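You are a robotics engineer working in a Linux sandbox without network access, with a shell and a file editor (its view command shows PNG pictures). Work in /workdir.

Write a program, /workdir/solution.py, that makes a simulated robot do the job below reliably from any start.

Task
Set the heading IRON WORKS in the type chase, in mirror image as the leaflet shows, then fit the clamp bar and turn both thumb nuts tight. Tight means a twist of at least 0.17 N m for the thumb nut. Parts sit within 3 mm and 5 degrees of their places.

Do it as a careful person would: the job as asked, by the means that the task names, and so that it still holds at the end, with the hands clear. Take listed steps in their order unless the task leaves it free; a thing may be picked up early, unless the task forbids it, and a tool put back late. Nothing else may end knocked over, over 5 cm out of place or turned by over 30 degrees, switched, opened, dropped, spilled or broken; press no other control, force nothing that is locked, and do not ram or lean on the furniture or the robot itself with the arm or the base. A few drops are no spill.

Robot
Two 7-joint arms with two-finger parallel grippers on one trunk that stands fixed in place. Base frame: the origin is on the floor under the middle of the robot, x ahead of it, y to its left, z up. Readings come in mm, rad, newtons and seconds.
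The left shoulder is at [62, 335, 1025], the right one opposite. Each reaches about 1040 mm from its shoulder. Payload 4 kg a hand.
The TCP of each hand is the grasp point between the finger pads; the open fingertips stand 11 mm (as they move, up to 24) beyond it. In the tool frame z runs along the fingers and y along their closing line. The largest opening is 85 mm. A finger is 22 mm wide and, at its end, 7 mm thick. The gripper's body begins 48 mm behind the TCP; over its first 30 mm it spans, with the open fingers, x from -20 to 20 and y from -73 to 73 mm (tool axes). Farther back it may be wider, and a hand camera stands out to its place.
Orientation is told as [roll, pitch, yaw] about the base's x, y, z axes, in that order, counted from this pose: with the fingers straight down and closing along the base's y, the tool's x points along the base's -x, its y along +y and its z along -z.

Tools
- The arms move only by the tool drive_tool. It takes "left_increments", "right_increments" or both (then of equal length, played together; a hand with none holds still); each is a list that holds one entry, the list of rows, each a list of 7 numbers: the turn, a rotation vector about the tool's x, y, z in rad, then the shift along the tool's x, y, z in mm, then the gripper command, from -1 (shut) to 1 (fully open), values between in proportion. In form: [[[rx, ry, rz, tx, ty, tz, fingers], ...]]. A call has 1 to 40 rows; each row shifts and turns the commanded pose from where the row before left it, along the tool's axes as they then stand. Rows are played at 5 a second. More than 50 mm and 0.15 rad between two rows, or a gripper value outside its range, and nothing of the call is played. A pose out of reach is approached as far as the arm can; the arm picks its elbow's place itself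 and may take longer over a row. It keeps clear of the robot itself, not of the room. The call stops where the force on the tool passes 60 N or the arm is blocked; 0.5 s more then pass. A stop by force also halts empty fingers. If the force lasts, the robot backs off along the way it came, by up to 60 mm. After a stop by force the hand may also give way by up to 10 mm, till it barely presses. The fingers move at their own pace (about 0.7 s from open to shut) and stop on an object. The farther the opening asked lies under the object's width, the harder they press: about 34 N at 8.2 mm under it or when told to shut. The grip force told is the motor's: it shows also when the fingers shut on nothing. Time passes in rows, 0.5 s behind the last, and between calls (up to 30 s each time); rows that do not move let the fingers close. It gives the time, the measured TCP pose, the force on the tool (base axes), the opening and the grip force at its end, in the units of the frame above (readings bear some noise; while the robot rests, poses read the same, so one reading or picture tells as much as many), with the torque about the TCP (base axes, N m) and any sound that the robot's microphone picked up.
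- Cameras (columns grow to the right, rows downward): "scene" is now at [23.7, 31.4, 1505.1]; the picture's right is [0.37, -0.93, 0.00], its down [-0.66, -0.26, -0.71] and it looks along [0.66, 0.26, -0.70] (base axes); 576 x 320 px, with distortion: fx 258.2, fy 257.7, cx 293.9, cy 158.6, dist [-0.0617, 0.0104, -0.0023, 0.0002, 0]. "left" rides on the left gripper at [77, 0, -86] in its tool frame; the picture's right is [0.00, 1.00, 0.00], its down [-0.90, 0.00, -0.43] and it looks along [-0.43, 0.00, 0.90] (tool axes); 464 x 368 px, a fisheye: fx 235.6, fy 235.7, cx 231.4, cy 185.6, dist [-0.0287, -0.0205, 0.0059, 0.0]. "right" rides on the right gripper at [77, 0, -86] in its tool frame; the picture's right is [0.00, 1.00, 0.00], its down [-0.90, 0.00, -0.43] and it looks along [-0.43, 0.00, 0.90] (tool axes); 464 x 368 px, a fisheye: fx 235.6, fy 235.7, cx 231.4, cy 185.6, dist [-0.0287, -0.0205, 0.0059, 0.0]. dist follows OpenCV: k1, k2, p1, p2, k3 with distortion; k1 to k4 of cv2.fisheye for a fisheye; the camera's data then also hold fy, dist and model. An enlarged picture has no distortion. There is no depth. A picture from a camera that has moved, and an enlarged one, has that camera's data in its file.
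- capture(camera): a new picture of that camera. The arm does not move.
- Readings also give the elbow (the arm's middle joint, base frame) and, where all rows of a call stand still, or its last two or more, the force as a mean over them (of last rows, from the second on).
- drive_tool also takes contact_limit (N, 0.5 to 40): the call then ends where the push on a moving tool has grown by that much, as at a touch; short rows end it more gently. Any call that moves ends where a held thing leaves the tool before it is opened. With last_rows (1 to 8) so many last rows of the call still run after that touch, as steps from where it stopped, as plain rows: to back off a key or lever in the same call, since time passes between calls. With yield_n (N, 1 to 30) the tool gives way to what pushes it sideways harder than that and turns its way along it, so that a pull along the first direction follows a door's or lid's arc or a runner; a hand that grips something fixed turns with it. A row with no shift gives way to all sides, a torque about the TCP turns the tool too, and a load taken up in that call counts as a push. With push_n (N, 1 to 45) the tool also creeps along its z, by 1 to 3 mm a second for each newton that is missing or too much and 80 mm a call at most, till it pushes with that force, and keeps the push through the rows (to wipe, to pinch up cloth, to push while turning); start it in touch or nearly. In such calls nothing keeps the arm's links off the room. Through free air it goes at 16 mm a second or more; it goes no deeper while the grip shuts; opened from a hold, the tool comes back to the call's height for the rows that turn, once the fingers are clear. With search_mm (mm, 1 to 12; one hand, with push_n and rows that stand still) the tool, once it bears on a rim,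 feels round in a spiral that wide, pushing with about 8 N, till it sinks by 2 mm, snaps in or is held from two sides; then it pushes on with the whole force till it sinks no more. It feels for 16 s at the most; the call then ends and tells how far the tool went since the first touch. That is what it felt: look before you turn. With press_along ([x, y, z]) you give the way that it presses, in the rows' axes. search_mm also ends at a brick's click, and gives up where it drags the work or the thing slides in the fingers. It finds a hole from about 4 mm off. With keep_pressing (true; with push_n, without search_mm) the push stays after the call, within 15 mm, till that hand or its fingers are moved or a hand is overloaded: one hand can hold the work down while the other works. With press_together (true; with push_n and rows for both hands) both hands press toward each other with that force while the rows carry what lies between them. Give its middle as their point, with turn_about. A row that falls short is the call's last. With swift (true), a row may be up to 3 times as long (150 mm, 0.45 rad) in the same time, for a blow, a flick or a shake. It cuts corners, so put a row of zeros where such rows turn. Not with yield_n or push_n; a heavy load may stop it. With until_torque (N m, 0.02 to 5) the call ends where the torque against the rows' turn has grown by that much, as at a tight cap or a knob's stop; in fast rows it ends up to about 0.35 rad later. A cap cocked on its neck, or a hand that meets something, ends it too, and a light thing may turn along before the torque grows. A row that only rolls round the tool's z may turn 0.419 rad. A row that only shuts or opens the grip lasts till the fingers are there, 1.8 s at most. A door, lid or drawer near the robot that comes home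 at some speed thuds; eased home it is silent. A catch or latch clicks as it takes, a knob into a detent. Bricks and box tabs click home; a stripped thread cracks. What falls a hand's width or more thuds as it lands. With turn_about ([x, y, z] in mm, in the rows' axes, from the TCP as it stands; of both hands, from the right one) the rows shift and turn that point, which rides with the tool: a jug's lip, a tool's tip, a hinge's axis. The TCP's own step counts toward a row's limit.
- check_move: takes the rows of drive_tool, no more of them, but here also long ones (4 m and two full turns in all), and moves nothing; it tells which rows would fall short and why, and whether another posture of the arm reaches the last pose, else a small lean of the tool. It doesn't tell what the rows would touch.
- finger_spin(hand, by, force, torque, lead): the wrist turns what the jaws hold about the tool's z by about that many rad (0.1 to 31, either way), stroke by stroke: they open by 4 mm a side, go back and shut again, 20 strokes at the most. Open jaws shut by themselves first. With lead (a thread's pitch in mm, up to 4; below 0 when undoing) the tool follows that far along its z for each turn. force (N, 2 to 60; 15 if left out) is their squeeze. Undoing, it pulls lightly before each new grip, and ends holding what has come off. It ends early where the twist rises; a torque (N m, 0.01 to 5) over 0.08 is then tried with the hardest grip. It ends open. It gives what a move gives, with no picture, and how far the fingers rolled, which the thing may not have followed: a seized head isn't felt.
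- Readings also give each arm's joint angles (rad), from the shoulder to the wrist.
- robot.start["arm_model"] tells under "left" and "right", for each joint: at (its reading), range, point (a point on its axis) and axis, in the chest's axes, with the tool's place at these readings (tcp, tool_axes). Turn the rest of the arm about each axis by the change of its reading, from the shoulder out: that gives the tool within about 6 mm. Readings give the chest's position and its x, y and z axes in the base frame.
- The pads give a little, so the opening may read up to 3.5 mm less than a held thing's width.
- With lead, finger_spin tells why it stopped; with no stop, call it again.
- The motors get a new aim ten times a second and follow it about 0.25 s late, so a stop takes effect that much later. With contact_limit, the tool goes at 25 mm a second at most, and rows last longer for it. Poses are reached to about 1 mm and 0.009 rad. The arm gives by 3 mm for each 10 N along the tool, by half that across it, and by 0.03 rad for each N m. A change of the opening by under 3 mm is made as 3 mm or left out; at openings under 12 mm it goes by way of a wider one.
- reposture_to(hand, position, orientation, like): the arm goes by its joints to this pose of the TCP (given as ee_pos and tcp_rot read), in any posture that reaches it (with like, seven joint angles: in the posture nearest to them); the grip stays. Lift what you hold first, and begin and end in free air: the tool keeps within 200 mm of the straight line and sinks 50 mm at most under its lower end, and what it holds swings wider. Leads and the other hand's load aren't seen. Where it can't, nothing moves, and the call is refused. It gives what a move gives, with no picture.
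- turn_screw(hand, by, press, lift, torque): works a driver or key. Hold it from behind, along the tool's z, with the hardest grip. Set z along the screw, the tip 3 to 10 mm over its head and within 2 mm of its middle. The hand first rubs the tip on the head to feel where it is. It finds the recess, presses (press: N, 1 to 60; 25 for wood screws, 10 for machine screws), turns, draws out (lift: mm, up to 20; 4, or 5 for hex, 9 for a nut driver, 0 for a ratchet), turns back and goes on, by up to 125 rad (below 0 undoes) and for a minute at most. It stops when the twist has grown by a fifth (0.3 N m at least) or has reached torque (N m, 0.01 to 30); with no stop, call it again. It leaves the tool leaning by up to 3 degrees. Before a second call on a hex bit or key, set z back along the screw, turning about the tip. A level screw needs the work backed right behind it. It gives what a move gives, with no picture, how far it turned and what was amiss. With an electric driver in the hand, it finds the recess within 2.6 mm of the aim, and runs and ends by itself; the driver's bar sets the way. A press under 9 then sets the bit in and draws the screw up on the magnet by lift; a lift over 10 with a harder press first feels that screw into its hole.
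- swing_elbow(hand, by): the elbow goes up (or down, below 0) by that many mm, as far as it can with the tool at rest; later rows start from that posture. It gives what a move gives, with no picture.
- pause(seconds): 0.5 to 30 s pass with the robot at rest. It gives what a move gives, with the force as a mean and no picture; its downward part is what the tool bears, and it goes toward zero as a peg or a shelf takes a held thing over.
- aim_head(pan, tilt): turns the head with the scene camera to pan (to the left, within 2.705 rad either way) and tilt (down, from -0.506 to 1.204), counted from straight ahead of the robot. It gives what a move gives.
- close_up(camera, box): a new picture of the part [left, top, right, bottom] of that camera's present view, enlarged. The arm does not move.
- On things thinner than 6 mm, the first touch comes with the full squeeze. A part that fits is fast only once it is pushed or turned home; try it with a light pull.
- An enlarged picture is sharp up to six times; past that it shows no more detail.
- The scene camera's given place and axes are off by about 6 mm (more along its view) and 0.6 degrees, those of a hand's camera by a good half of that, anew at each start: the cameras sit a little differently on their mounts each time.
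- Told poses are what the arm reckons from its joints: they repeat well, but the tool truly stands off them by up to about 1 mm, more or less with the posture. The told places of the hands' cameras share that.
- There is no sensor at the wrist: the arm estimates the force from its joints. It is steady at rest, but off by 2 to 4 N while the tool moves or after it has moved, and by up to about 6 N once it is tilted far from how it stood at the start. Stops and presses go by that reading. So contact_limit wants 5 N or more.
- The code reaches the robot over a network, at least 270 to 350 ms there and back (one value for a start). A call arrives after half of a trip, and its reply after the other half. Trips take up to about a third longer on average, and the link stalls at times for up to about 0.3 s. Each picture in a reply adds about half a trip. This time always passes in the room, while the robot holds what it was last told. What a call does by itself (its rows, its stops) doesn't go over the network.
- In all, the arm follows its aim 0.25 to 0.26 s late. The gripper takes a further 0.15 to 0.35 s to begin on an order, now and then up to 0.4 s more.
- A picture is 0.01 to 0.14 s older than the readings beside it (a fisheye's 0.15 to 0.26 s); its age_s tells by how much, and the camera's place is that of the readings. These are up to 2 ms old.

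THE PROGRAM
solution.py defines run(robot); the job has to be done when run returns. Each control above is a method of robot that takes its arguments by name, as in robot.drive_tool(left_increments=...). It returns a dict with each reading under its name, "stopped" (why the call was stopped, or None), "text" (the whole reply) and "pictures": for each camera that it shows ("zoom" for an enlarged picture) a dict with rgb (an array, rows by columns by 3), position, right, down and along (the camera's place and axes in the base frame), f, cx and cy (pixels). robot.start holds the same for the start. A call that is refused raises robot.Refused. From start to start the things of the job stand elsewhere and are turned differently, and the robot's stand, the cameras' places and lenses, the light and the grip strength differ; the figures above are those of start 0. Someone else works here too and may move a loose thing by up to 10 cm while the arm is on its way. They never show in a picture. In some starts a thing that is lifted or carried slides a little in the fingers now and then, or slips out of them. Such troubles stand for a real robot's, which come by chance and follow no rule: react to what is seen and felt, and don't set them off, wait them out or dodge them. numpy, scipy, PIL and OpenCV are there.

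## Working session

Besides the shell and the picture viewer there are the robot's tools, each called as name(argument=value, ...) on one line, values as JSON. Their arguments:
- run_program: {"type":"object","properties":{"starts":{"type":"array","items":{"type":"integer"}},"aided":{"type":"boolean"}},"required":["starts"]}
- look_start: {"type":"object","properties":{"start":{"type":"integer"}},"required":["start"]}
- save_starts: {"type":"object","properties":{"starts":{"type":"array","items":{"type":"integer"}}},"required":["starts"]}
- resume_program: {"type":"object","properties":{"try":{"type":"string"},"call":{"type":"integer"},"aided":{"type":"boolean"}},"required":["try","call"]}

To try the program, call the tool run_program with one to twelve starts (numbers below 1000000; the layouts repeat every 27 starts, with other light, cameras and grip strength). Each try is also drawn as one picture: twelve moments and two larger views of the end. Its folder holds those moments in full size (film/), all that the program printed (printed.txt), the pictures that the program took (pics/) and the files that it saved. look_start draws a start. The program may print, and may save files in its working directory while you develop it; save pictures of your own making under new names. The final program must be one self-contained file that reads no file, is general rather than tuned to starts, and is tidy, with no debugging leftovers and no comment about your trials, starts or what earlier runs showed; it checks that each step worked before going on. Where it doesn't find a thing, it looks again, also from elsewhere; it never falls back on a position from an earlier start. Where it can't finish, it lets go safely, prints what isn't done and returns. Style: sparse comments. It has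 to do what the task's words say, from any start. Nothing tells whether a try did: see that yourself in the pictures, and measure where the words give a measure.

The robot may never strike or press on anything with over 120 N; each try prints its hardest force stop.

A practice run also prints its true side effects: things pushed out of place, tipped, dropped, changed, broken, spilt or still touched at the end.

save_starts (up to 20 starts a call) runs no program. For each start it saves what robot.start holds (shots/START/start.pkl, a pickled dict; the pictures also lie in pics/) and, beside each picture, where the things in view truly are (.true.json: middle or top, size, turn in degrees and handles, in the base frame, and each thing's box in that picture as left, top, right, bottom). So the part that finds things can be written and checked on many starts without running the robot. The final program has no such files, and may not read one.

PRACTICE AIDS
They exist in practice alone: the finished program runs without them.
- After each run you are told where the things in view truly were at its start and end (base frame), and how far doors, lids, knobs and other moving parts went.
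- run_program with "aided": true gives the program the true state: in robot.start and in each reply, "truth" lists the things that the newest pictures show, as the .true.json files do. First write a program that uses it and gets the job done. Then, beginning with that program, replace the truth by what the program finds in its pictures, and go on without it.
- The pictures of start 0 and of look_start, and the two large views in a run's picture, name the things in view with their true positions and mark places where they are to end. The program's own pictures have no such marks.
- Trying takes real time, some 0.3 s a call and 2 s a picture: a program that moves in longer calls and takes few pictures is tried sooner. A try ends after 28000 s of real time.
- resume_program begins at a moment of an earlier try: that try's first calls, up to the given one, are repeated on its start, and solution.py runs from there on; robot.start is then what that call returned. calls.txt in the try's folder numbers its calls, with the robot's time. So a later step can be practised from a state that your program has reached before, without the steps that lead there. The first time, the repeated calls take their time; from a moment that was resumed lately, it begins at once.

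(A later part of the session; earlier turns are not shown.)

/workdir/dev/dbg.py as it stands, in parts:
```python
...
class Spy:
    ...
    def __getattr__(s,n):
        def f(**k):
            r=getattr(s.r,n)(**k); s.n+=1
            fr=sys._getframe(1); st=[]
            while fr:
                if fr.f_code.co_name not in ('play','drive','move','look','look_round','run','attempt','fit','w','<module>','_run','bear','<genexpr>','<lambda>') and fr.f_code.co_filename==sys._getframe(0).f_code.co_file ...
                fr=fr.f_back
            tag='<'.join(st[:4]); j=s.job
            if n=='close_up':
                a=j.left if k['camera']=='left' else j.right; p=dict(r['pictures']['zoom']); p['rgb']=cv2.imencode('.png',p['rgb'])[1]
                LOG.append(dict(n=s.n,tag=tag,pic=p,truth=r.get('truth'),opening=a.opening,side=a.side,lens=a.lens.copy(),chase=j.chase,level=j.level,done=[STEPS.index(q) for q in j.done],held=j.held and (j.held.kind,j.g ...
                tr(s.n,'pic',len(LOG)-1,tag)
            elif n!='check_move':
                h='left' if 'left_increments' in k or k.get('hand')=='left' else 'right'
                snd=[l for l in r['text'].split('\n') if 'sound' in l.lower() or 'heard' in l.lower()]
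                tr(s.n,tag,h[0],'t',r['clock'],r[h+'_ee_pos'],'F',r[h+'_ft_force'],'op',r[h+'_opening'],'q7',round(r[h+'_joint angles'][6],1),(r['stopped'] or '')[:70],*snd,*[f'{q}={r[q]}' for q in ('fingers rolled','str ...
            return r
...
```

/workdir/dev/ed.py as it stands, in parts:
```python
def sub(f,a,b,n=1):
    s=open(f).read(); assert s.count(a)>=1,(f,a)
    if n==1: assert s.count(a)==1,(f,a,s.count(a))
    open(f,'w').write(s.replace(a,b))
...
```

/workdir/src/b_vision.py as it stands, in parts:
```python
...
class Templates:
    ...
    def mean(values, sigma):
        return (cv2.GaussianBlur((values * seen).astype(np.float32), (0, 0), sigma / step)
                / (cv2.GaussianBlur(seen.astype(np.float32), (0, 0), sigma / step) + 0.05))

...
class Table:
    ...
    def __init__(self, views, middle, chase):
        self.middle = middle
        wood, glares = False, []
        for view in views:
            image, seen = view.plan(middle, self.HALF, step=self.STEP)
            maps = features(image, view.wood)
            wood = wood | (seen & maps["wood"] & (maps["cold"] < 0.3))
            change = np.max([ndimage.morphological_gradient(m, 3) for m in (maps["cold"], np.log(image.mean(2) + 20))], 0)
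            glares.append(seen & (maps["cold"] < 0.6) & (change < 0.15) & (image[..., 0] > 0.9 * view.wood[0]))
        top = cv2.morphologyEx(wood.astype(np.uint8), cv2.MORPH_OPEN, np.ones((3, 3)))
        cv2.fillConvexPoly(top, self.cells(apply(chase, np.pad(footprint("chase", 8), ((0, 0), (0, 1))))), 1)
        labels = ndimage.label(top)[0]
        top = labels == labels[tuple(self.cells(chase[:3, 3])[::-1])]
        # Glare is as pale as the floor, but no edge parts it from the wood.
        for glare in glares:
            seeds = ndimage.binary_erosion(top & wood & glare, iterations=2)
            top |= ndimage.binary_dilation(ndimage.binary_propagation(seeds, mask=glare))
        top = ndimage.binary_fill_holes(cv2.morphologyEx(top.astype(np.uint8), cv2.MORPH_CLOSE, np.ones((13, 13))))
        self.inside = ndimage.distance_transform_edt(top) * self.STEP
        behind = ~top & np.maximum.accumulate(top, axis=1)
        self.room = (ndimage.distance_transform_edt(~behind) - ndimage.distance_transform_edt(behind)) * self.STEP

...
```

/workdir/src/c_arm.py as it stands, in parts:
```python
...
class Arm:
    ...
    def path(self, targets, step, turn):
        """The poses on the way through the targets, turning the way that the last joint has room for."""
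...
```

```bash
cd /workdir && cat src/c_arm.py src/d_job.py
```

```text
# ---------------------------------------------------------------- the arms

SHOULDERS = dict(left=np.array([62.0, 335, 1025]), right=np.array([62.0, -335, 1025]))
UPPER_ARM, FOREARM, WRIST, STRETCH = 421.0, 314.0, 309.5, 722.0


class Trouble(Exception):
    """Something went wrong that another try may mend."""


class DeadEnd(Exception):
    """Something went wrong for good."""


def split(pose):
    """A hand's pose as its heading and its lean about its own level axes."""
    yaw = np.arctan2(pose[1, 0] - pose[0, 1], pose[0, 0] + pose[1, 1])
    return yaw, rotation_vector(flat(yaw=-yaw) @ pose)


def joined(position, yaw, lean=(0, 0, 0)):
    return flat(*position, yaw) @ frame(turn=lean)


def along(start, end, pose):
    """The pose on the straight way from start to end that is nearest to a pose."""
    way = end[:3, 3] - start[:3, 3]
    return shifted(end, way * (way @ (pose[:3, 3] - end[:3, 3])) / (way @ way + 1e-9))


class Arm:
    """One arm. Its poses are those of the hand frame, as the hand's camera tells them."""

    def __init__(self, robot, side):
        self.robot, self.side, self.shoulder = robot, side, SHOULDERS[side]
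        self.optics = robot.start["pictures"][side]
        self.lens, self.offset = np.zeros(6), np.zeros(3)
        self.read(robot.start)
        self.aim, self.gap = self.pose, min(self.opening, OPEN)

    def read(self, reply):
        self.reply = reply
        roll, pitch, yaw = reply[self.side + "_tcp_rot"]
        self.told = (flat(*reply[self.side + "_ee_pos"], yaw) @ frame(turn=(0, pitch, 0)) @ frame(turn=(roll, 0, 0)))
        self.opening = reply[self.side + "_opening"]
        self.squeeze = reply[self.side + "_finger_force"]
        self.force = np.array(reply[self.side + "_ft_force"])
        self.roll = reply[self.side + "_joint angles"][6]
        return reply["stopped"]

    @property
    def pose(self):
        return shifted(self.told, self.offset)

    def wrist(self, pose):
        return apply(pose, (0, 0, WRIST)) - self.shoulder

    def bearing(self, point):
        return np.arctan2(point[1] - self.shoulder[1], point[0] - self.shoulder[0])

    def twist(self, pose):
        """About how far the last joint stands from the middle of its range."""
        return wrap(split(pose)[0] - self.bearing(pose[:3, 3]) + PI)

    def slack(self, pose):
        """Positive where the arm reaches a pose with some room in every joint."""
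        wrist = self.wrist(pose)
        distance = norm(wrist)
        cosine = (FOREARM ** 2 + distance ** 2 - UPPER_ARM ** 2) / (2 * FOREARM * distance)
        dip = np.arccos(np.clip(cosine, -1, 1)) - np.arcsin(wrist[2] / distance)
        bend = np.arctan2(pose[2, 2], -pose[:2, 2] @ wrist[:2] / norm(wrist[:2])) - dip
        return min(STRETCH - distance, 100 * (bend - 0.35), 100 * (PI - 0.45 - abs(self.twist(pose))))

    def drawn_in(self, pose):
        wrist = self.wrist(pose)
        level = np.sqrt((STRETCH + 5) ** 2 - wrist[2] ** 2)
        return shifted(pose, -wrist * [1, 1, 0] * max(0, 1 - level / norm(wrist[:2])))

    def path(self, targets, step, turn):
        """The poses on the way through the targets, turning the way that the last joint has room for."""
        poses = [self.aim]
        sign = -1 if self.side == "left" else 1
        twist = sign * self.roll + wrap(self.twist(self.aim) - sign * self.roll)
        for target in targets:
            (yaw, lean), (_, end_lean) = split(poses[-1]), split(target)
            start, way = poses[-1][:3, 3], target[:3, 3] - poses[-1][:3, 3]
            swing = self.twist(target) - twist + self.bearing(target[:3, 3]) - self.bearing(start)
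            twist = self.twist(target)
            n = int(max(norm(way) / step, (abs(swing) + norm(end_lean - lean)) / turn)) + 1
            poses += [self.drawn_in(joined(start + t * way, yaw + t * swing, lean + t * (end_lean - lean)))
                      for t in np.arange(1, n) / n] + [target]
        return poses

    def drive(self, *targets, step=36.0, turn=0.14, settle=2, **options):
        """Returns why the arm stopped short, or None."""
        changes = [inv(a) @ b for a, b in itertools.pairwise(self.path(targets, step, turn))] + [np.eye(4)] * settle
        rows = [[*rotation_vector(c) * TOOL_AXES, *c[:3, 3] * TOOL_AXES, 2 * self.gap / OPEN - 1] for c in changes]
        for i in range(0, len(rows), 40):
            increments = {self.side + "_increments": [np.array(rows[i:i + 40]).tolist()]}
            stopped = self.read(self.robot.drive_tool(**increments, **options))
            if stopped:
                on_line = targets and "row's line" in stopped
                self.aim = along(self.aim, targets[0], self.pose) if on_line else self.pose
                return stopped
        self.aim = targets[-1] if targets else self.aim

    def arrived(self):
        """After a move through free air: evens out the aim with the reading, and tells whether they agree."""
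        miss = inv(self.aim) @ self.pose
        shift, turn = miss[:3, 3], rotation_vector(miss)
        self.aim = self.aim @ frame(0.25 * shift, 0.25 * turn) if norm(shift) < 3 and norm(turn) < 0.03 else self.pose
        return norm(shift) < 8 and norm(turn) < 0.08

    def move(self, *targets, **options):
        """A move through free air, which has to arrive."""
        stopped = self.drive(*targets, **options)
        if stopped or not self.arrived():
            raise Trouble(f"the {self.side} arm did not get where it was sent ({stopped or 'out of reach'})")

    def fingers(self, gap):
        self.gap = float(np.clip(gap, 0, OPEN))
        self.drive(settle=1)

    def spin(self, torque):
        """Turns what the fingers span down its thread; returns the twist at which that ended, if any."""
        stopped = self.read(self.robot.finger_spin(hand=self.side, by=25, force=20, torque=torque, lead=PITCH)) or ""
        self.aim, self.gap = self.pose, self.opening
        told = re.search(r"([\d.]+) N m", stopped)
        return torque if "torque asked" in stopped else float(told[1]) if told else 0.0

    def look(self, points):
        """An enlarged picture that shows these points."""
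        q = apply(inv(self.pose @ MOUNT), points)
        radius = norm(q[:, :2], axis=1) + 1e-6
        angle = np.minimum(np.arctan2(radius, q[:, 2]), 0.8)
        angle *= np.polyval([*self.optics["dist"][::-1], 1], angle ** 2)
        uv = q[:, :2] * (angle / radius * self.optics["f"])[:, None] + [self.optics["cx"], self.optics["cy"]]
        box = np.clip([uv.min(0), uv.max(0) + 1], 0, np.array(self.optics["rgb"].shape[1::-1]) - 1)
        view = View(self.robot.close_up(camera=self.side, box=[int(v) for v in box.ravel()])["pictures"]["zoom"], self)
        offset = view.hand[:3, 3] - self.told[:3, 3]
        self.aim, self.offset = shifted(self.aim, offset - self.offset), offset
        return view

    def look_round(self, point, angle):
        """An enlarged picture that spans this angle to each side of a point."""
        camera = self.pose @ MOUNT
        reach = np.tan(angle) * norm(point - camera[:3, 3])
        return self.look([point + s * reach * camera[:3, k] for k in (0, 1) for s in (1, -1)])

    def viewpoint(self, point, distance, twist=0.0, lean=0.0):
        """A pose with the camera aimed at a point, leaning toward the shoulder as far as the reach needs."""
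        bearing = self.bearing(point)
        upright = flat(yaw=bearing + PI + twist)
        upright[:3, 3] = -apply(upright @ MOUNT, (0, 0, distance))
        poses = [frame(point, a * np.array([np.sin(bearing), -np.cos(bearing), 0])) @ upright
                 for a in np.arange(lean, 1.0, 0.03)]
        return next((p for p in poses if norm(self.wrist(p)) < STRETCH - 15), self.drawn_in(poses[-1]))


# ---------------------------------------------------------------- the steps

class Step:
    def __init__(self, kind, place, name):
        self.kind, self.place, self.name = kind, place, name


def leaflet_lines():
    lines = []
    for number, (y, kinds) in enumerate(LINES, 1):
        widths = [SHAPES[kind].size[0] for kind in kinds]
        lines.append([Step(kind, flat(WALL - end + width / 2, y, FLOOR), f"{kind} in line {number}")
                      for kind, width, end in zip(kinds, widths, np.cumsum(widths))])
    return lines


TYPE_LINES = leaflet_lines()
BAR = Step("bar", flat(STUD_X - HOLE_X, 0, FLOOR), "clamp bar")
NUTS = [Step("nut", flat(STUD_X, s * STUD_Y, FLOOR + 10), f"thumb nut {n}") for n, s in ((1, 1), (2, -1))]
STEPS = [*TYPE_LINES[0], *TYPE_LINES[1], BAR, *NUTS]
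NEEDED = {step.kind for step in STEPS}
WORKSPACE = [np.array([690.0, y, 740.0]) for y in (620, 420, 220, 20, -180)]
CARRY, HOVER = 45.0, 60.0
TWISTS = (0.3,) * 6 + (0.25, 0.22, 0.2, 0.2)


def chase_with(steps):
    """The shape of the chase with the parts of these steps in it."""
    forme = Shape(SHAPES["chase"].size)
    forme.samples, forme.solids = SHAPES["chase"].samples, list(SHAPES["chase"].solids)
    for step in steps:
        shape, at = SHAPES[step.kind], step.place[:3, 3]
        samples = shape.samples[::2] + np.pad(at, (0, 11))
        samples[:, 13] *= 0.6
        forme.samples = np.vstack([forme.samples, samples])
        forme.solids += [(at + low, at + high) for low, high in shape.solids]
    return forme


# ---------------------------------------------------------------- looking about

class Scene:
    """What is known of the things on the table, and the ways to look at them."""

    def __init__(self, robot):
        self.robot = robot
        self.left, self.right = Arm(robot, "left"), Arm(robot, "right")
        self.level = WORKSPACE[0][2]
        self.active = self.chase = self.table = self.firm_ground = self.held = None
        self.loose, self.done = [], set()
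        self.setbacks = 0

    @property
    def todo(self):
        return [step for step in STEPS if step not in self.done]

    def lacks(self, kind):
        return sum(part.kind == kind for part in self.loose) < sum(step.kind == kind for step in self.todo)

    def fitted(self, but=None):
        return [(self.chase @ step.place, bounds(step.kind)) for step in STEPS if step in self.done - {but}]

    def chase_boxes(self):
        return [(self.chase, box) for box in SHAPES["chase"].solids]

    def obstacles(self, but=None):
        return [part.solid for part in self.loose if part is not but] + self.chase_boxes() + self.fitted()

    def spot(self, pose, height=0.0):
        return np.array([*pose[:2, 3], self.level + height])

    def on_table(self, part):
        return part.upright and abs(part.pose[2, 3] - self.level) < 3

    def on_chase(self, part):
        return not box_distance(apply(inv(self.chase), part.centre) * [1, 1, 0], SHAPES["chase"].box) > 4

    def use(self, arm):
        if self.active is not arm:
            self.park(self.right if arm is self.left else self.left)
            self.active = arm
        if arm is self.right and not arm.lens.any():
            arm.lens = lens_by_pads([self.look_at_pads(arm, gap) for gap in (40, OPEN)])

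    def rise(self, arm, height=CARRY + 5):
        lift = self.level + height - apply(arm.aim, hand_points(round(arm.opening)))[:, 2].min()
        if lift > 0:
            arm.move(arm.drawn_in(raised(arm.aim, lift + 3)), settle=0)

    def room(self, hand, opening=OPEN):
        return self.table.room_at(apply(hand, hand_points(round(opening)))).min() if self.table else np.inf

    def clear_way(self, arm, *targets):
        """The targets, with a detour if the hand would swing into what stands at the back of the table."""
        def least_room(way):
            return min(self.room(pose, arm.gap) for pose in arm.path(way, 40, 0.3))

        start, *rest = targets
        ways = [[start, shifted(start, -back * EX), *[shifted(pose, -back * EX) for pose in rest], rest[-1]]
                for back in (40, 80, 120)]
        enough = min(3, self.room(start, arm.gap), self.room(rest[-1], arm.gap)) - 1
        return next((way for way in [targets] + ways if least_room(way) > enough), ways[-1])

    def go(self, arm, pose, gap=OPEN):
        self.use(arm)
        self.rise(arm)
        if not self.held:
            arm.gap = gap
        arm.move(*self.clear_way(arm, arm.aim, arm.drawn_in(pose))[1:])

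    def park(self, arm):
        self.rise(arm)
        point = arm.shoulder + [330, 0.5 * arm.shoulder[1], 35]
        up = arm.drawn_in(raised(arm.aim, np.clip(point[2] - arm.aim[2, 3], 0, 100)))
        arm.move(*self.clear_way(arm, up, flat(*point, arm.bearing(point) + PI)))

    def face(self, point, distance, twist=0.0, lean=0.0, gap=OPEN):
        """Aims the left hand's camera at a point; after a setback, from a slightly different side."""
        pose = self.left.viewpoint(point, distance, twist + 0.2 * np.sin(2.4 * self.setbacks), lean)
        self.go(self.left, shifted(pose, EX * min(0, self.room(pose) - 10)), gap)

    def look_at_pads(self, arm, gap):
        arm.fingers(gap)
        half = arm.opening / 2 + 14
        return arm.look(apply(arm.pose, corners(((-11, -half, -32), (11, half, 32)))))

    def look_from_sides(self, point, angle):
        for twist, lean in ((0.0, 0.0), (2.0, 0.0), (-2.0, 0.0)):
            self.face(point, 230, twist, lean)
            yield self.left.look_round(point, angle)

    def sweep(self, turn):
        twist, shift = ((0.0, (0, 0, 0)), (0.7, (-50, 60, 0)), (-0.7, (30, -60, 0)))[turn % 3]
        for point in WORKSPACE:
            point = np.array([*point[:2], self.level]) + shift
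            self.face(point, 400, twist, 0.44)
            yield self.left.look_round(point, 0.53)

    def aim_of(self, view):
        eye, axis = view.camera[:3, 3], view.camera[:3, 2]
        return flat(*(eye + axis * (self.level - eye[2]) / axis[2]))

    def survey(self):
        views = list(self.sweep(self.setbacks))
        self.level = table_level(views, WORKSPACE)
        found = [part for view in views for part in find(view, "chase", self.aim_of(view), 250, spread=UNKNOWN_HEIGHT)]
        if not found or not self.learn_camera(max(found, key=lambda part: part.score).pose):
            raise Trouble("the chase was not found")
        self.table = Table(views, flat(*WORKSPACE[2][:2], self.level), self.chase)
        for view in views:
            self.note(view, self.aim_of(view), 270)
        spots = [part.centre for part in self.loose] + list(apply(self.chase, corners(bounds("chase"))))
        self.firm_ground = cv2.convexHull(np.float32(spots)[:, :2].copy())
        for step in STEPS:
            if self.lacks(step.kind):
                self.seek(step.kind)

    def learn_camera(self, chase):
        arm, pads, views = self.left, [], []
        for twist, distance, gap in ((2.0, 230, OPEN), (0.0, 290, 40), (-2.0, 230, OPEN)):
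            self.face(apply(chase, (0, 0, 15)), distance, twist, gap=gap)
            views.append(arm.look(apply(chase, 1.15 * corners(bounds("chase")))))
            if twist >= 0:
                pads.append(self.look_at_pads(arm, gap))
        fits = [calibrate(pads, views, flat(*chase[:3, 3], yaw_of(chase) + turn)) for turn in (0, PI)]
        quality, arm.lens, self.chase = max(fits, key=lambda fit: fit[0])
        self.level = self.chase[2, 3]
        return quality > 0.62

    def note(self, view, around, radius):
        """Updates the parts that stand on the table from a picture, and returns those seen in it."""
        cover = [(self.chase, SHAPES["chase"].box)] + self.fitted()
        cover += [part.solid for part in self.loose if not self.on_table(part)]
        seen = distinct([part for sort in ("letter", "spacer", "nut", "bar")
                         for part in find(view, sort, around, radius, cover, self.table) if part.score > 0.55])
        for part in seen:
            part.pose = flat(*self.spot(part.pose), yaw_of(part.pose))
        self.loose = distinct(self.loose + seen)
        return seen

    def track_chase(self, views, cover=()):
        """Updates the chase's pose from pictures; tells whether it is still about where it was."""
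        forme = chase_with([step for step in STEPS if step in self.done])
        cover = [part.solid for part in self.loose if apart(part.pose, self.chase) < 170] + list(cover)
        spread = (5, 5, 0.12, 0.02, 0.02, 10)
        near = refine(views, forme, self.chase, spread, cover, REACHES[2:])
        shifts = np.arange(-9, 10) * 0.8
        grid = guesses(shifts, shifts, yaw=shifts[3:-3])
        far = refine(views, forme, self.chase, spread, cover, (1, 1, 0.7, 0.6), grid=grid)
        pose, quality = far if far[1] > near[1] + 0.03 else near
        if quality > 0.45:
            self.chase = flat(*pose[:2, 3], np.clip(pose[2, 3], self.level - 1, self.level + 1), yaw_of(pose))
        return quality > 0.45

    def find_chase(self):
        point = self.spot(self.chase)
        for twist in (0.0, 1.2, -1.2):
            self.face(point, 380, twist, 0.44)
            view = self.left.look_round(point, 0.55)
            for part in find(view, "chase", flat(*point), 170):
                before = self.chase
                self.chase = flat(*part.pose[:3, 3], yaw_of(before) + wrap(yaw_of(part.pose) - yaw_of(before), PI))
                if self.track_chase([view]):
                    return self.note(view, flat(*point), 250)
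                self.chase = before
        raise Trouble("the chase is not to be seen")

    def seek(self, kind, near=None):
        """Looks for a part that stands on the table: round where it was, else all over."""
        for twist in () if near is None else (0.0, 1.3):
            self.face(self.spot(near), 300, twist, 0.44)
            self.note(self.left.look_round(self.spot(near), 0.52), flat(*self.spot(near)), 190)
            if not self.lacks(kind):
                return
        if near is not None and self.locate(kind, near, 75 + 25 * min(self.setbacks // 2, 3)):
            return
        for view in self.sweep(self.setbacks + 1):
            self.note(view, self.aim_of(view), 270)
            for offset in (0 * EX, 140 * EX, -140 * EX, 140 * EY, -140 * EY):
                tile = shifted(self.aim_of(view), offset)
                self.note(self.left.look_round(tile[:3, 3], 0.35), tile, 105)
            if not self.lacks(kind):
                return
        raise Trouble(f"a {kind} is missing")

    def locate(self, kind, near, radius):
        """Looks from three sides for a part that may lie in any pose; tells whether it was found."""
        point = self.spot(near)
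        views = list(self.look_from_sides(point + 15 * EZ, np.arctan((radius + 35) / 230)))
        if apart(near, self.chase) < 170 and not self.track_chase(views):
            self.find_chase()
        solids = [(flat(*point), ((-500, -500, -50), (500, 500, 0)))]
        solids += [(pose, box) for pose, box in self.obstacles() if apart(pose, near) < radius + 160]
        for part in find_fallen(views, kind, point, radius, solids)[:1]:
            if part.score > 0.4:
                if tilt_of(part.pose) < 0.12 and abs(part.pose[2, 3] - self.level) < 4:
                    part.pose = flat(*self.spot(part.pose), yaw_of(part.pose))
                self.loose.append(part)
                return True
        return False

    def recheck(self, part, grasp):
        """Looks at a part from just above its grasp; tells whether it is still there."""
        arm = grasp.arm
        self.go(arm, raised(part.pose @ grasp.grip, HOVER), grasp.width + grasp.spare)
        view = arm.look_round(part.centre, 0.5)
        self.loose.remove(part)
        if not self.on_table(part):
            pose, quality = refine([view], part.shape, part.pose, (2, 2, 0.1, 0.1, 0.1, 0.1), self.obstacles(),
                                   middle=flat(*part.centre))
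            if quality > 0.25:
                part.pose = pose
                self.loose.append(part)
            return quality > 0.25
        for other in self.note(view, part.pose, 65):
            if other.kind == part.kind and apart(other.pose, part.pose) < 20 and other in self.loose:
                turn = wrap(yaw_of(other.pose) - yaw_of(part.pose), part.shape.period)
                part.pose, part.score = flat(*other.pose[:3, 3], yaw_of(part.pose) + turn), other.score
                self.loose[self.loose.index(other)] = part
                return True
        return False

    def measure(self, step, views, slid=8.0):
        """The part at a step's place, if it is there. A block may have slid away from the end wall by so much."""
        place = self.chase @ step.place
        cover = self.chase_boxes() + self.fitted(step) * (slid < 10)
        if step.kind == "nut":
            spread, starts = (0.1, 0.1, 6, 0.1, 0.1, 0.1), guesses(z=range(0, 12, 2))
        elif step.kind == "bar":
            spread, starts = (1, 1, 0.1, 0.1, 0.1, 1), guesses()
        else:
            xs = np.arange(2, -slid, -2)
            if step.kind in GLYPHS:
                xs = max(xs, key=lambda x: sum(ink_levels(view, step.kind, place @ flat(x))[1] for view in views))
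                xs = (xs - 1, xs, xs + 1)
            spread, starts = (slid, 1, 0.1, 0.1, 0.1, 2), guesses(xs)
        part = Part(step.kind, *refine(views, SHAPES[step.kind], place, spread, cover, starts=starts))
        return part if part.score > 0.38 else None

    def offset(self, step, part):
        return (inv(self.chase @ step.place) @ part.pose)[:3, 3]
```

```bash
cd /workdir && cat src/e_hands.py
```

```text
# ---------------------------------------------------------------- picking and placing

class Grasp:
    """A way to hold a part. grip is the hand's pose in the part's frame."""

    def __init__(self, arm, grip, width, spare):
        self.arm, self.grip, self.width, self.spare = arm, grip, width, spare


def pinch(width, x=0.0, y=0.0, z=0.0, yaw=0.0, lean=0.0):
    """The hand's pose with the fingertips at a point, leaning about their closing line."""
    return flat(x, y, z, yaw) @ frame(turn=(0, lean, 0)) @ flat(z=fingertip(width))


def pad_share(length, height, x, z, lean):
    """How much of a face the pads cover with their tips at (x, z) from its middle, as a share of a full grip."""
    u, v = np.meshgrid(np.linspace(-0.47, 0.47, 15) * length - x, np.linspace(-0.47, 0.47, 15) * height - z)
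    covered = (abs(u * np.cos(lean) - v * np.sin(lean)) < 11) & (u * np.sin(lean) + v * np.cos(lean) > 0)
    return min(1.0, covered.mean() * length * height / (min(length, 22) * min(height, 13)))


def face_up(part):
    """The axis of a part that points most nearly up."""
    return max(np.vstack([np.eye(3), -np.eye(3)]), key=lambda axis: part.pose[2, :3] @ axis)


class Handler(Scene):
    """Moves parts about."""

    def __init__(self, robot):
        super().__init__(robot)
        self.grasp = None
        self.lost, self.disturbed = [], False
        self.chance = np.random.default_rng(0)

    def clearance(self, hand, opening, obstacles):
        points = apply(hand, hand_points(round(opening)))
        daring = np.clip(3 * self.setbacks - 3, 0, 12)
        return min([self.table.room_at(points).min() + daring, 3 * (points[:, 2].min() - self.level)]
                   + [box_distance(apply(inv(pose), points), box).min() for pose, box in obstacles
                      if apart(pose, hand) < 250])

    def slack(self, arm, hand, lift=CARRY):
        return min(arm.slack(hand), arm.slack(raised(hand, lift)))

    def fitting_grips(self, step, chase):
        """The width that the left hand spans to put a part in its place, and the grips that are in reach."""
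        place = chase @ step.place
        if step.kind == "nut":
            width, grips = 24, [pinch(24, z=2.5, yaw=self.left.bearing(place[:3, 3]) + PI - yaw_of(place))]
        elif step.kind == "bar":
            width, grips = 46, [pinch(46, 0, 6, 5.5, yaw) for yaw in (PI / 2, -PI / 2)]
        else:
            half = SHAPES[step.kind].size[0] / 2
            back = max(0.0, 12.5 - half) if step.place[0, 3] + half < WALL - 1 else 0.0
            width, grips = 30, [pinch(30, -back, 0, 11.7, yaw) for yaw in (0, PI)]
        return width, [grip for grip in grips if self.slack(self.left, place @ grip, CARRY - FLOOR) > 0
                       and self.room(place @ grip, width + 6) > 0]

    def workable(self, part, options, obstacles, most=12):
        """Of (cost, arm, grip, width), the grasps that are in reach and have room, best first."""
        rated = []
        for cost, arm, grip, width in sorted(options, key=lambda option: option[0]):
            hand = part.pose @ grip
            slack = self.slack(arm, hand)
            for spare in (12.0, 7.0) if slack > 0 else ():
                room = self.clearance(hand, width + spare, obstacles)
                if room > 1.5 and self.clearance(hand, width, obstacles) > 0.5:
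                    cost += self.chance.normal() * min(self.setbacks, 3) - min(room, 6) - min(slack, 30) / 15
                    rated.append((cost - 0.4 * spare, Grasp(arm, grip, width, spare)))
                    break
            if len(rated) >= 5 * most:
                break
        return [grasp for _, grasp in sorted(rated, key=lambda pair: pair[0])[:most]]

    def direct_grasp(self, part, step, obstacles):
        """A grasp that serves both for picking the part and for fitting it."""
        if not part.upright:
            return None
        arm, options = self.left, []
        width, grips = self.fitting_grips(step, self.chase)
        for grip, turn in itertools.product(grips, np.arange(0, 2 * PI - 0.01, part.shape.period)):
            swing = arm.twist(part.pose @ flat(yaw=turn) @ grip) - arm.twist(self.chase @ step.place @ grip)
            options.append((0.5 * abs(swing), arm, flat(yaw=turn) @ grip, width))
        return next(iter(self.workable(part, options, obstacles, 4)), None)

    def shifting_grasps(self, part, up):
        """Grasps with either hand, leaning if need be, that can leave a part with this axis of its own up."""
        rest = centre_of(part.kind) @ inv(righting(face_up(part)))
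        size = abs(part.shape.size @ rest[:3, :3])
        round_sided = part.kind == "nut" and abs(rest[2, 2]) > 0.9
        options = []
        for turn in np.arange(0, 2 * PI - 0.01, PI / 8 if round_sided else PI / 2):
            axes = rest @ flat(yaw=turn)
            length, width, height = size if abs(np.cos(turn)) > 0.5 else size[[1, 0, 2]]
            if width > 60 or abs(axes[:3, 1] @ up) > 0.1:
                continue
            length = 6 if part.kind == "nut" and width > 20 else length
            rolls = {0.0, 0.1, -0.1, -round(np.arcsin((part.pose @ axes)[2, 1]), 1)}
            offsets = (-30, -15, 0, 15, 30) if part.kind == "bar" else (-5, 0, 5)
            depths = np.maximum(height / 2 - np.array([13, 10, 7, 4]), 2.5 - height / 2)
            for lean, x, z in itertools.product(np.arange(-10, 11) / 10, offsets, set(depths)):
                share = pad_share(length, height, x, z, lean)
                for roll in rolls if share > 0.4 else ():
                    grip = axes @ frame(turn=(roll, 0, 0)) @ pinch(width, x, 0, z, 0, lean)
                    hand, tilt = part.pose @ grip, tilt_of(righting(up) @ grip)
                    if max(tilt_of(hand), tilt) < 1.01 and abs(hand[2, 1]) < 0.45:
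                        cost = (6 * (tilt_of(hand) + tilt) + 25 * abs(roll) + 15 * abs(hand[2, 1]) - 8 * share
                                + 6 * abs(x) / max(length, 20))
                        options += [(cost + 2 * (arm is not self.active), arm, grip, width)
                                    for arm in (self.left, self.right)]
        return self.workable(part, options, self.obstacles(part))

    def free_place(self, part, grasp, up, step=None, keep_off=()):
        """A bare place on the table where this grasp can leave the part, ready for its step."""
        obstacles = self.obstacles(part) + list(keep_off)
        lying = frame(turn=rotation_vector(righting(part.pose[:3, :3] @ up) @ part.pose)) @ inv(centre_of(part.kind))
        lying = raised(lying, -lowest(part.kind, lying))
        if apply(lying @ grasp.grip, hand_points(round(grasp.width)))[:, 2].min() < 1:
            return None
        reach = STRETCH + WRIST * np.sin(tilt_of(lying @ grasp.grip))
        half = np.sort(part.shape.size)[1] / 2
        grid = np.mgrid[-400:401:15, -500:501:15, 0:1].reshape(3, -1).T + self.spot(self.chase)
        room = np.min([box_distance(apply(inv(pose), grid), box) for pose, box in obstacles], axis=0) - half
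        firm = np.array([cv2.pointPolygonTest(self.firm_ground, (x, y), True) for x, y, _ in grid])
        good = ((room > 12) & (firm > -15 - 5 * self.setbacks) & (self.table.margin(grid) > half + 20)
                & (norm(grid[:, :2] - self.left.shoulder[:2], axis=1) < STRETCH - 10)
                & (norm(grid[:, :2] - grasp.arm.shoulder[:2], axis=1) < reach))
        cost = (norm(grid - part.pose[:3, 3], axis=1) + 0.5 * norm(grid - self.chase[:3, 3], axis=1)
                - 8 * np.minimum(room, 42 if up[2] > 0.9 and half < 20 else 75)
                + 20 * self.setbacks * self.chance.normal(size=len(grid)))
        outline = part.shape.samples[:, :3]
        turns = sorted(np.arange(-5, 7) * PI / 6, key=abs)
        for point, turn in itertools.product(grid[good][np.argsort(cost[good])][:150], turns):
            there = Part(part.kind, flat(*point, turn) @ lying)
            hand, edges = there.pose @ grasp.grip, apply(there.pose, outline)
            if (self.slack(grasp.arm, hand) > 5 and self.table.margin(edges).min() > 18
                    and self.clearance(hand, grasp.width + 8, obstacles) > 3 and depth_in(edges, obstacles).max() < -10
                    and (step is None or not there.upright or self.direct_grasp(there, step, obstacles))):
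                return there.pose

    def lose(self, part):
        """Notes that a part lies about there, in no known pose."""
        self.lost.append(part)
        self.disturbed |= apart(part.pose, self.chase) < 200

    def pick(self, part, grasp):
        arm, hand = grasp.arm, part.pose @ grasp.grip
        arm.gap = grasp.width + grasp.spare
        if norm(rotation_vector(inv(hand) @ arm.aim)) > 0.15 or apart(hand, arm.aim) > 6:
            self.go(arm, raised(hand, HOVER), arm.gap)
        arm.move(raised(hand, 26), settle=1)
        blocked = arm.drive(hand, contact_limit=8) and arm.pose[2, 3] > hand[2, 3] + 2
        if not blocked:
            arm.fingers(grasp.width - 10)
        if part in self.loose:
            self.loose.remove(part)
        if blocked or not -2.5 < arm.opening - grasp.width < (2.5 if part.upright else 7):
            arm.fingers(grasp.width + grasp.spare)
            self.lose(part)
            raise Trouble("the fingers met something on the way down" if blocked else "the fingers did not close on it")
        miss = inv(hand) @ arm.pose
        grasp.grip = grasp.grip @ frame(miss[:3, 3] * [1, 0, 1], rotation_vector(miss) * EY)
        self.held, self.grasp = part, grasp

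    def bear(self, *poses, **options):
        """Takes the held part through these poses of its own; returns why the arm stopped short, or None."""
        arm, part = self.grasp.arm, self.held
        stopped = arm.drive(*[pose @ self.grasp.grip for pose in poses], **options)
        part.pose = arm.pose @ inv(self.grasp.grip)
        if arm.opening < self.grasp.width - 4 or "left the tool" in (stopped or ""):
            self.held = None
            self.lose(part)
            arm.fingers(self.grasp.width + 4)
            self.rise(arm, 90)
            raise Trouble("it slipped out of the fingers")
        return stopped

    def aloft(self, pose):
        """A pose of the held part, at the height where it and the hand pass over everything."""
        hand = apply(pose @ self.grasp.grip, hand_points(round(self.grasp.width)))
        return raised(pose, self.level + CARRY - min(lowest(self.held.kind, pose), hand[:, 2].min()))

    def route(self, start, end):
        """The held part's way, which goes round the chase and not over it where that is not much longer."""
        arm, grip = self.grasp.arm, self.grasp.grip
        radius = norm(self.held.shape.size[:2]) / 2
        x, y = SHAPES["chase"].size[:2] / 2 + radius + 5
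        abreast = np.clip(apply(inv(self.chase), end[:3, 3])[0], -x, x)
        points = apply(self.chase, [(a, b, 0) for a in (-x, abreast, x) for b in (-y, y)])
        stops = [shifted(end, (point - end[:3, 3]) * [1, 1, 0]) for point in points]
        stops = [stop for stop in stops if arm.slack(stop @ grip) > 0 and self.room(stop @ grip) > 5]
        weight = 12 if self.held.kind == "bar" else 2.5

        def cost(way):
            total = 10.0 * len(way)
            for a, b in itertools.pairwise(way):
                line = apply(inv(self.chase), np.linspace(a[:3, 3], b[:3, 3], 25)) * [1, 1, 0]
                over = box_distance(line, ((RAIL_END + radius / 2, -55, 0), (100, 55, 0))) < radius - 5
                total += apart(a, b) * (1 + weight * over.mean())
            return total

        return min(([start, *via, end] for n in range(3) for via in itertools.permutations(stops, n)), key=cost)

    def carry(self, pose):
        """Takes the held part to above a pose."""
        arm, grip = self.grasp.arm, self.grasp.grip
        way = self.route(self.aloft(arm.aim @ inv(grip)), self.aloft(pose))
        way = [hand @ inv(grip) for hand in self.clear_way(arm, *[stop @ grip for stop in way])]
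        if self.bear(*way, step=28.0) or not arm.arrived():
            raise Trouble("the arm did not get there with it")

    def release(self, spare):
        self.grasp.arm.fingers(self.grasp.arm.opening + spare)
        part, self.held = self.held, None
        return part

    def put_down(self, pose):
        arm = self.grasp.arm
        self.carry(pose)
        self.bear(raised(pose, 16), settle=0)
        self.bear(raised(pose, -0.5), contact_limit=6)
        settled = self.held.pose[2, 3] < pose[2, 3] + 3 and abs(arm.opening - self.grasp.width) < 2
        part = self.release(8.0)
        part.pose, part.score = pose, 0.6
        if settled and part.upright:
            self.loose.append(part)
        else:
            self.lose(part)
        self.rise(arm)

    def plan_shift(self, part, step, keep_off):
        """A grasp and a place: upright if that can be had, else a quarter turn nearer to it, else as it lies."""
        now = face_up(part)
        ups = [EZ] if now[2] > 0.9 else [EZ, now] if now[2] > -0.9 else [EY, -EY, EX, -EX, now]
        for up in ups if lowest(part.kind, part.pose) < self.level + 4 and max(abs(part.pose[2, :3])) > 0.98 else [now]:
            for grasp in self.shifting_grasps(part, up):
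                pose = self.free_place(part, grasp, up, step, keep_off)
                if pose is not None:
                    return grasp, pose
        return None, None

    def shift(self, part, step=None, keep_off=(), depth=0):
        """Moves a part to a free place on the table, or else a neighbour that is in the way of that."""
        grasp, pose = self.plan_shift(part, step, keep_off)
        if grasp is None:
            near = [other for other in self.loose
                    if other is not part and other.kind in NEEDED and apart(other.pose, part.pose) < 90]
            if near and not depth:
                return self.shift(min(near, key=lambda other: apart(other.pose, part.pose)), None,
                                  [(flat(*self.spot(part.pose)), ((-60, -60, 0), (60, 60, 20)))], 1)
            self.loose.remove(part)
            self.lose(part)
            raise Trouble("there is no way to move it")
        if not self.recheck(part, grasp):
            return self.seek(part.kind, part.pose)
        self.pick(part, grasp)
        self.put_down(pose)

    def take(self, step):
        """Gets a part for this step into the left hand, held as the step needs it."""
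        checked = None
        for _ in range(8):
            self.find_lost()
            parts = sorted((p for p in self.loose if p.kind == step.kind), key=lambda p: (p is not checked, -p.score))
            plans = ((part, self.direct_grasp(part, step, self.obstacles(part))) for part in parts)
            part, grasp = next((plan for plan in plans if plan[1]), (None, None))
            if not parts:
                self.seek(step.kind)
            elif grasp is None:
                self.shift(parts[0], step)
            elif part is checked:
                self.pick(part, grasp)
                return self.match_turn(step)
            elif self.recheck(part, grasp):
                checked = part
            else:
                self.seek(step.kind, part.pose)
        raise Trouble("it could not be picked up")

    def match_turn(self, step):
        """Counts a symmetric part as turned so that the grip on it is one that can fit it."""
        part, grasp = self.held, self.grasp
        grips = self.fitting_grips(step, self.chase)[1]
        turns = [flat(yaw=turn) for turn in np.arange(0, 2 * PI - 0.01, part.shape.period)]
        turn = min(turns, key=lambda turn: min(norm(turn @ grasp.grip - grip) for grip in grips))
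        part.pose, grasp.grip = part.pose @ inv(turn), turn @ grasp.grip

    def find_lost(self):
        while self.lost:
            self.seek(self.lost[0].kind, self.lost[0].pose)
            self.lost.pop(0)
```

```bash
cd /workdir && cat src/f_job.py; cat dev/ed.py dev/build.py dev/sum.sh
```

```text
# ---------------------------------------------------------------- the job

class Job(Handler):
    def __init__(self, robot):
        super().__init__(robot)
        self.drawn = np.zeros(3)

    def run(self):
        for _ in range(5 * len(STEPS)):
            if not self.todo or self.setbacks > 9:
                break
            step = self.todo[0]
            try:
                if self.table is None:
                    self.survey()
                self.put_right()
                if step is self.todo[0]:
                    self.fit(step)
                    self.done.add(step)
                    self.setbacks = 0
                    self.disturbed = self.todo[:1] == [BAR]
            except (Trouble, self.robot.Refused) as trouble:
                print(f"{step.name}: {trouble}; trying again")
                self.setbacks += 1
            except DeadEnd as trouble:
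                print(f"{step.name}: {trouble}")
                break

    def finish(self):
        """Lets go, checks the whole work once more and takes the hands away."""
        for action in (self.empty_hand, self.put_chase_back, self.inspect, lambda: self.park(self.active or self.left)):
            try:
                action()
            except (Trouble, self.robot.Refused) as trouble:
                print(trouble)
        print("Not done: " + ", ".join(step.name for step in self.todo) if self.todo else "All is set and tight.")

    def inspect(self):
        if self.done:
            views = self.look_over_chase()
            for step in set(self.done):
                part = self.measure(step, views)
                if part is None or norm(self.offset(step, part)) > 3:
                    self.done.remove(step)

    # ------------------------------------------------------------ putting things right

    def empty_hand(self):
        if self.held:
            pose = self.free_place(self.held, self.grasp, face_up(self.held))
            if pose is None:
                raise Trouble("there is no room to put it down")
            self.put_down(pose)

    def put_right(self):
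        """Deals with whatever is held, lost or astray in the chase."""
        self.empty_hand()
        for _ in range(2 * len(STEPS)):
            self.find_lost()
            strays = [part for part in self.loose if self.on_chase(part)]
            if strays:
                self.shift(max(strays, key=lambda part: 5 * part.centre[2] - apply(inv(self.chase), part.centre)[0]))
                self.disturbed = True
            elif self.disturbed:
                self.take_stock()
            else:
                return

    def look_over_chase(self):
        for _ in range(2):
            views = list(itertools.islice(self.look_from_sides(self.spot(self.chase, 20), 0.5), 2))
            if self.track_chase(views):
                return views
            self.find_chase()
        raise Trouble("the chase is not to be seen")

    def take_stock(self):
        """Checks the type that is set; closes gaps in it, and takes back the steps of what has left its channel."""
        views = self.look_over_chase()
        self.disturbed = False
        for line in TYPE_LINES if BAR not in self.done else ():
            line = [step for step in line if step in self.done]
            parts = [self.measure(step, views) or self.measure(step, views, 70) for step in line]
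            if None in parts:
                for step, part in list(zip(line, parts))[parts.index(None):]:
                    self.done.remove(step)
                    if part:
                        self.loose.append(part)
                    else:
                        self.lose(Part(step.kind, self.chase @ step.place))
            elif parts:
                self.close_gap(line[-1], parts[-1])

    # ------------------------------------------------------------ bringing the chase within reach

    def chase_in_reach(self, chase, margin=0.0):
        away = chase[:3, 3] - self.left.shoulder
        chase = shifted(chase, margin * away * [1, 1, 0] / norm(away[:2]))
        return all(self.fitting_grips(step, chase)[1] for step in self.todo)

    def draw_chase_near(self):
        arm = self.left
        toward = arm.bearing(self.chase[:3, 3]) + PI
        plans = []
        for angle in toward + np.arange(-4, 5) / 5:
            ways = (d * np.array([np.cos(angle), np.sin(angle), 0]) for d in range(10, 200, 4))
            way = next((w for w in ways if self.chase_in_reach(shifted(self.chase, w), 8)), None)
            if way is not None:
                swept = [(shifted(self.chase, t * way), SHAPES["chase"].box) for t in (0.3, 0.65, 1)]
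                blockers = [part for part in self.loose if any(
                    box_distance(apply(inv(pose), part.centre), box) < norm(part.shape.size[:2]) / 2 + 8
                    for pose, box in swept)]
                cost = norm(way) + sum(4 if part.kind in NEEDED else 500 for part in blockers)
                plans.append((cost, way, swept, blockers))
        if not plans:
            raise Trouble("the chase cannot be brought within reach")
        _, way, swept, blockers = min(plans, key=lambda plan: plan[0])
        if blockers:
            return self.shift(blockers[0], keep_off=swept)
        options = [(abs(x) / 20 + abs(y) / 15 + 10 * abs(lean), arm,
                    pinch(width, x, y, FLOOR + 2 + 11 * abs(lean), yaw, lean), width)
                   for y, width in ((0, 14.5), (46.3, 17.4), (-46.3, 17.4)) for x in range(-25, 70, 15)
                   for yaw in (0, PI) for lean in (0, 0.2, -0.2, 0.4, -0.4)]
        options += [(8 + 10 * abs(lean), arm, pinch(14, WALL + 7, y, FLOOR + 2 + 11 * abs(lean), yaw, lean), 14)
                    for y in (LINE_Y, -LINE_Y) for yaw in (PI / 2, -PI / 2) for lean in (0, 0.2, -0.2)]
        obstacles = [part.solid for part in self.loose] + self.fitted()
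        for grasp in self.workable(Part("chase", self.chase), options, obstacles, 40):
            end = shifted(self.chase @ grasp.grip, way)
            if arm.slack(end) > 0 and self.clearance(end, grasp.width + 8, obstacles) > 1:
                return self.drag_chase(grasp, way)
        raise Trouble("the chase cannot be gripped")

    def drag_chase(self, grasp, way):
        arm = grasp.arm
        self.go(arm, raised(self.chase @ grasp.grip, HOVER), grasp.width + 10)
        if not self.track_chase([arm.look_round(self.spot(self.chase), 0.6)]):
            return self.find_chase()
        hand = self.chase @ grasp.grip
        arm.move(raised(hand, 22), settle=1)
        self.disturbed = True
        if arm.drive(hand, contact_limit=8) and arm.pose[2, 3] > hand[2, 3] + 2:
            raise Trouble("the fingers met something over the chase")
        arm.fingers(0)
        if abs(arm.opening - grasp.width) < 3:
            arm.drive(shifted(hand, way * (1 + 2 / norm(way))), shifted(hand, way), step=6.0)
            way = (arm.pose[:3, 3] - hand[:3, 3]) * [1, 1, 0]
            self.chase, self.drawn = shifted(self.chase, way), self.drawn + way
        arm.fingers(grasp.width + 8)
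        self.go(arm, raised(arm.aim, HOVER + 20), grasp.width + 8)
        if not self.track_chase([arm.look_round(self.spot(self.chase), 0.6)]):
            self.find_chase()
        self.disturbed = False

    def put_chase_back(self):
        """Pushes the finished chase back, along its own axes, to near where it stood."""
        arm = self.left
        for k in (0, 1) if not self.todo else ():
            length = self.drawn @ self.chase[:3, k]
            if abs(length) > 25:
                out = np.sign(length) * self.chase[:3, k]
                tips = shifted(self.chase @ flat(z=4, yaw=k * PI / 2), (SHAPES["chase"].size[k] / 2 + 21) * out)
                hand = self.shut_hand_at(tips, 50)
                if not arm.drive(hand, contact_limit=8):
                    arm.drive(shifted(hand, -abs(length) * out), contact_limit=40, step=2.0)
                    self.chase = shifted(self.chase, min(0, (arm.pose - hand)[:3, 3] @ out + 10) * out)
                    arm.move(shifted(arm.pose, 8 * out))
                self.look_over_chase()

    # ------------------------------------------------------------ fitting

    def fit(self, step):
        for _ in range(12):
            if self.chase_in_reach(self.chase, 0 if self.done else 5):
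                break
            self.draw_chase_near()
            self.find_lost()
        self.take(step)
        seen = self.inspect_hold()
        self.carry(self.chase @ step.place)
        self.line_up(seen)
        self.disturbed = True
        dict(bar=self.fit_bar, nut=self.fit_nut).get(step.kind, self.fit_block)(step)

    def look_at_hold(self):
        part = self.held
        return self.left.look(apply(part.pose, corners(np.add(bounds(part.kind), [[-7], [7]]))))

    def pose_in_hand(self, view, pose, spread=(3, 0.4, 3, 0.3, 10, 0.5), **how):
        """The held part's pose in the hand's frame by a picture, starting from such a pose, and how well it fits."""
        middle = view.hand @ flat(z=5 - fingertip(self.grasp.width))
        pose, quality = refine([view], self.held.shape, view.hand @ pose, spread, middle=middle, **how)
        return inv(view.hand) @ pose, quality

    def inspect_hold(self):
        """While the part still stands, learns where along the pads it sits, and how it looks there."""
        view = self.look_at_hold()
        expected = inv(view.hand) @ self.held.pose
        standing, _ = self.pose_in_hand(view, expected, (2, 0.4, 0.05, 0.1, 0.1, 0.5), starts=guesses((-2, 0, 2)))
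        seen, quality = self.pose_in_hand(view, standing, starts=guesses(z=(0, -1.5)))
        if quality < 0.35:
            self.lose(self.release(self.grasp.spare))
            raise Trouble("the fingers hold something else than was expected")
        self.grasp.grip = self.grasp.grip @ flat(x=(expected - standing)[0, 3])
        return seen

    def line_up(self, seen):
        """Allows for any slide of the held part, and checks the chase under it."""
        arm, part, grasp = self.left, self.held, self.grasp
        view = self.look_at_hold()
        same = self.pose_in_hand(view, seen, starts=guesses())
        other = self.pose_in_hand(view, seen, starts=guesses((-3, 0, 3), z=(1, -2, -5), pitch=(-12, 0, 12)))
        now, quality = other if other[1] > same[1] + 0.04 else same
        slide = now @ inv(seen)
        tips = np.array([0, 0, 5 - fingertip(grasp.width)])
        shift, turn = apply(slide, tips) - tips, rotation_vector(slide)[1]
        if quality > 0.35 and (norm(shift) > 1.8 or abs(turn) > 0.07):
            grasp.grip = grasp.grip @ inv(frame(tips + shift * [1, 0, 1], (0, turn, 0)) @ frame(-tips))
            part.pose = arm.pose @ inv(grasp.grip)
        if quality < 0.35 or abs(shift[0]) > 3 or abs(shift[2]) > 5 or abs(turn) > 0.2:
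            raise Trouble("it has slid in the fingers")
        if not self.track_chase([arm.look_round(apply(arm.pose, (-15, 0, -60)), 0.62)], [part.solid]):
            self.disturbed = True
            self.find_chase()
            raise Trouble("the chase is not where it was")

    def at(self, step, x=0.0, y=0.0, z=0.0):
        return self.chase @ flat(x, y, z) @ step.place

    def height(self, step):
        return self.offset(step, self.held)[2]

    def check(self, step):
        """Lifts the hand off the part just fitted, and measures that part."""
        arm, place = self.left, self.at(step)
        arm.move(raised(arm.aim, 35))
        views = [arm.look_round(apply(place, (0, 0, 12)), 0.55)]
        self.track_chase(views, [(place, bounds(step.kind))])
        part = self.measure(step, views) or self.measure(step, self.look_over_chase())
        if part is None:
            self.done.discard(step)
            self.lose(Part(step.kind, place))
            raise Trouble("it is not seen in its place")
        return part

    def fit_block(self, step):
        # Pressing down bends the arm outward, so a block goes in more easily from the robot's side.
        inward = -np.sign(self.chase[:2, 1] @ self.left.wrist(self.chase)[:2])
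        for x, y in ((-3, 0.4 * inward), (-4.5, 1.4 * inward), (-6, -inward)):
            self.bear(self.at(step, x, y, 26), settle=1)
            self.left.arrived()
            self.bear(self.at(step, x, y, 13), contact_limit=8, settle=0)
            if self.height(step) < 17:
                self.bear(self.at(step, x, y, 0.4), contact_limit=22)
            if self.height(step) < 3.5:
                break
        else:
            raise Trouble("it did not go into the channel")
        self.push_along(3 - self.offset(step, self.held)[0], 9)
        self.release(4.0)
        self.close_gap(step, self.check(step))

    def push_along(self, distance, force):
        arm = self.left
        way = distance * self.chase[:3, 0]
        arm.drive(shifted(arm.aim, way), contact_limit=force, step=max(1.0, abs(distance) / 25))

    def shut_hand_at(self, tips, height):
        """Takes the shut fingers to above a pose of their tips, and returns the hand's pose down there."""
        arm = self.left
        hands = [tips @ flat(z=fingertip(0), yaw=yaw) for yaw in (0, PI)]
        hand = max(hands, key=lambda hand: min(self.slack(arm, hand, height), self.room(hand, 0)))
        self.go(arm, raised(hand, height), 0)
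        return hand

    def close_gap(self, step, part):
        """Pushes a line of type up to the end wall by its last block."""
        arm = self.left
        for _ in range(2):
            gap = -self.offset(step, part)[0]
            if gap < 1.5:
                return
            hand = self.shut_hand_at(self.at(step, -gap - part.shape.size[0] / 2 - 13.5, z=5), 45)
            arm.drive(hand, contact_limit=8)
            if arm.pose[2, 3] < hand[2, 3] + 8:
                self.push_along(gap + 5, 14)
                arm.drive(shifted(arm.pose, -2 * self.chase[:3, 0]), settle=0)
            arm.move(raised(arm.aim, 25), settle=0)
            arm.gap = 34.0
            part = self.check(step)

    def fit_bar(self, step):
        arm = self.left
        self.bear(self.at(step, -0.3, z=24), settle=1)
        arm.arrived()
        self.bear(self.at(step, -0.3, z=14.3), contact_limit=8)
        if self.height(step) > 17.5:
            self.bear(push_n=9, search_mm=3)
            arm.aim = arm.pose
        if self.height(step) > 17.5:
            raise Trouble("it did not go over the studs")
        self.release(6.0)
        hand = self.shut_hand_at(self.at(step) @ flat(HOLE_X, 0, 10, PI / 2), 35)
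        arm.drive(raised(hand, -3), contact_limit=15)
        seated = arm.pose[2, 3] < hand[2, 3] + 2
        arm.move(raised(arm.aim, 20), settle=0)
        arm.gap = OPEN
        if not seated:
            self.lose(Part(step.kind, self.at(step)))
            raise Trouble("it does not sit flat")
        self.check(step)

    def fit_nut(self, step):
        self.bear(self.at(step, z=14), settle=1)
        self.left.arrived()
        self.bear(self.at(step, z=5), contact_limit=6, step=2.0)
        self.held = None
        for _ in range(3):
            tight = self.run_down(step)
            if self.offset(step, self.check(step))[2] < 1.5 and tight:
                return
            self.span_nut(step)
        raise DeadEnd("it does not run down tight")

    def span_nut(self, step):
        """Sets the open fingers round a nut, high enough to stay off the bar while they follow it down."""
        arm = self.left
        arm.move(flat(*self.at(step, z=6 + fingertip(24))[:3, 3], split(arm.aim)[0]))

    def run_down(self, step):
        """Turns a nut until it has twice withstood the twist, which eases off if the fingers keep slipping."""
        stops = 0
        for torque in TWISTS:
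            stops += self.left.spin(torque) >= TWISTS[-1]
            if stops == 2:
                return True
            self.span_nut(step)
        return False


def run(robot):
    job = Job(robot)
    job.run()
    job.finish()
def sub(f,a,b,n=1):
    s=open(f).read(); assert s.count(a)>=1,(f,a)
    if n==1: assert s.count(a)==1,(f,a,s.count(a))
    open(f,'w').write(s.replace(a,b))
def between(f,a,b,new):
    s=open(f).read(); i=s.index(a); j=s.index(b,i); open(f,'w').write(s[:i]+new+s[j:])
A,B,C,D,E,F=['/workdir/src/'+n for n in ('a_geom.py','b_vision.py','c_arm.py','d_job.py','e_hands.py','f_job.py')]
import glob,sys
extra=sys.argv[1:]
s=''.join(open(f).read() for f in sorted(glob.glob('/workdir/src/[a-y]_*.py'))).rstrip()+'\n'
for f in extra: s+='\n\n'+open(f).read()
open('/workdir/solution.py','w').write(s)
compile(s,'solution.py','exec'); print(len(s.splitlines()),'lines')
#!/bin/bash
for d in "$@"; do for f in /workdir/runs/$d*/trace.txt; do echo "== $f $(tail -1 $f)"
grep "PRINT\|LOSE\|LOCATE\|SEEK\|RECHECK False\|CHASE False\|stopped in\|close_gap<\|press_bar<\|None\|spin<" $f | grep -v "fit_nut l .*stopped in\|push_along<fit_block" | cut -c1-210; done; done
```

```bash
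cd /workdir && python - <<'E'
import sys; sys.path.insert(0,'dev')
from ed import *
sub('dev/dbg.py',"elif n!='check_move':","elif n not in ('check_move','capture'):")
sub(B,'''            change = np.max([ndimage.morphological_gradient(m, 3) for m in (maps["cold"], np.log(image.mean(2) + 20))], 0)
''','''            shades = maps["cold"], np.log(image.mean(2) + 20)
            change = np.max([ndimage.morphological_gradient(shade, 3) for shade in shades], axis=0)
''')
E
awk 'length>120' src/*.py; rm -rf src_v4; cp -r src src_v4; python dev/build.py dev/dbg.py dev/drop.py
```

```text
2031 lines
```

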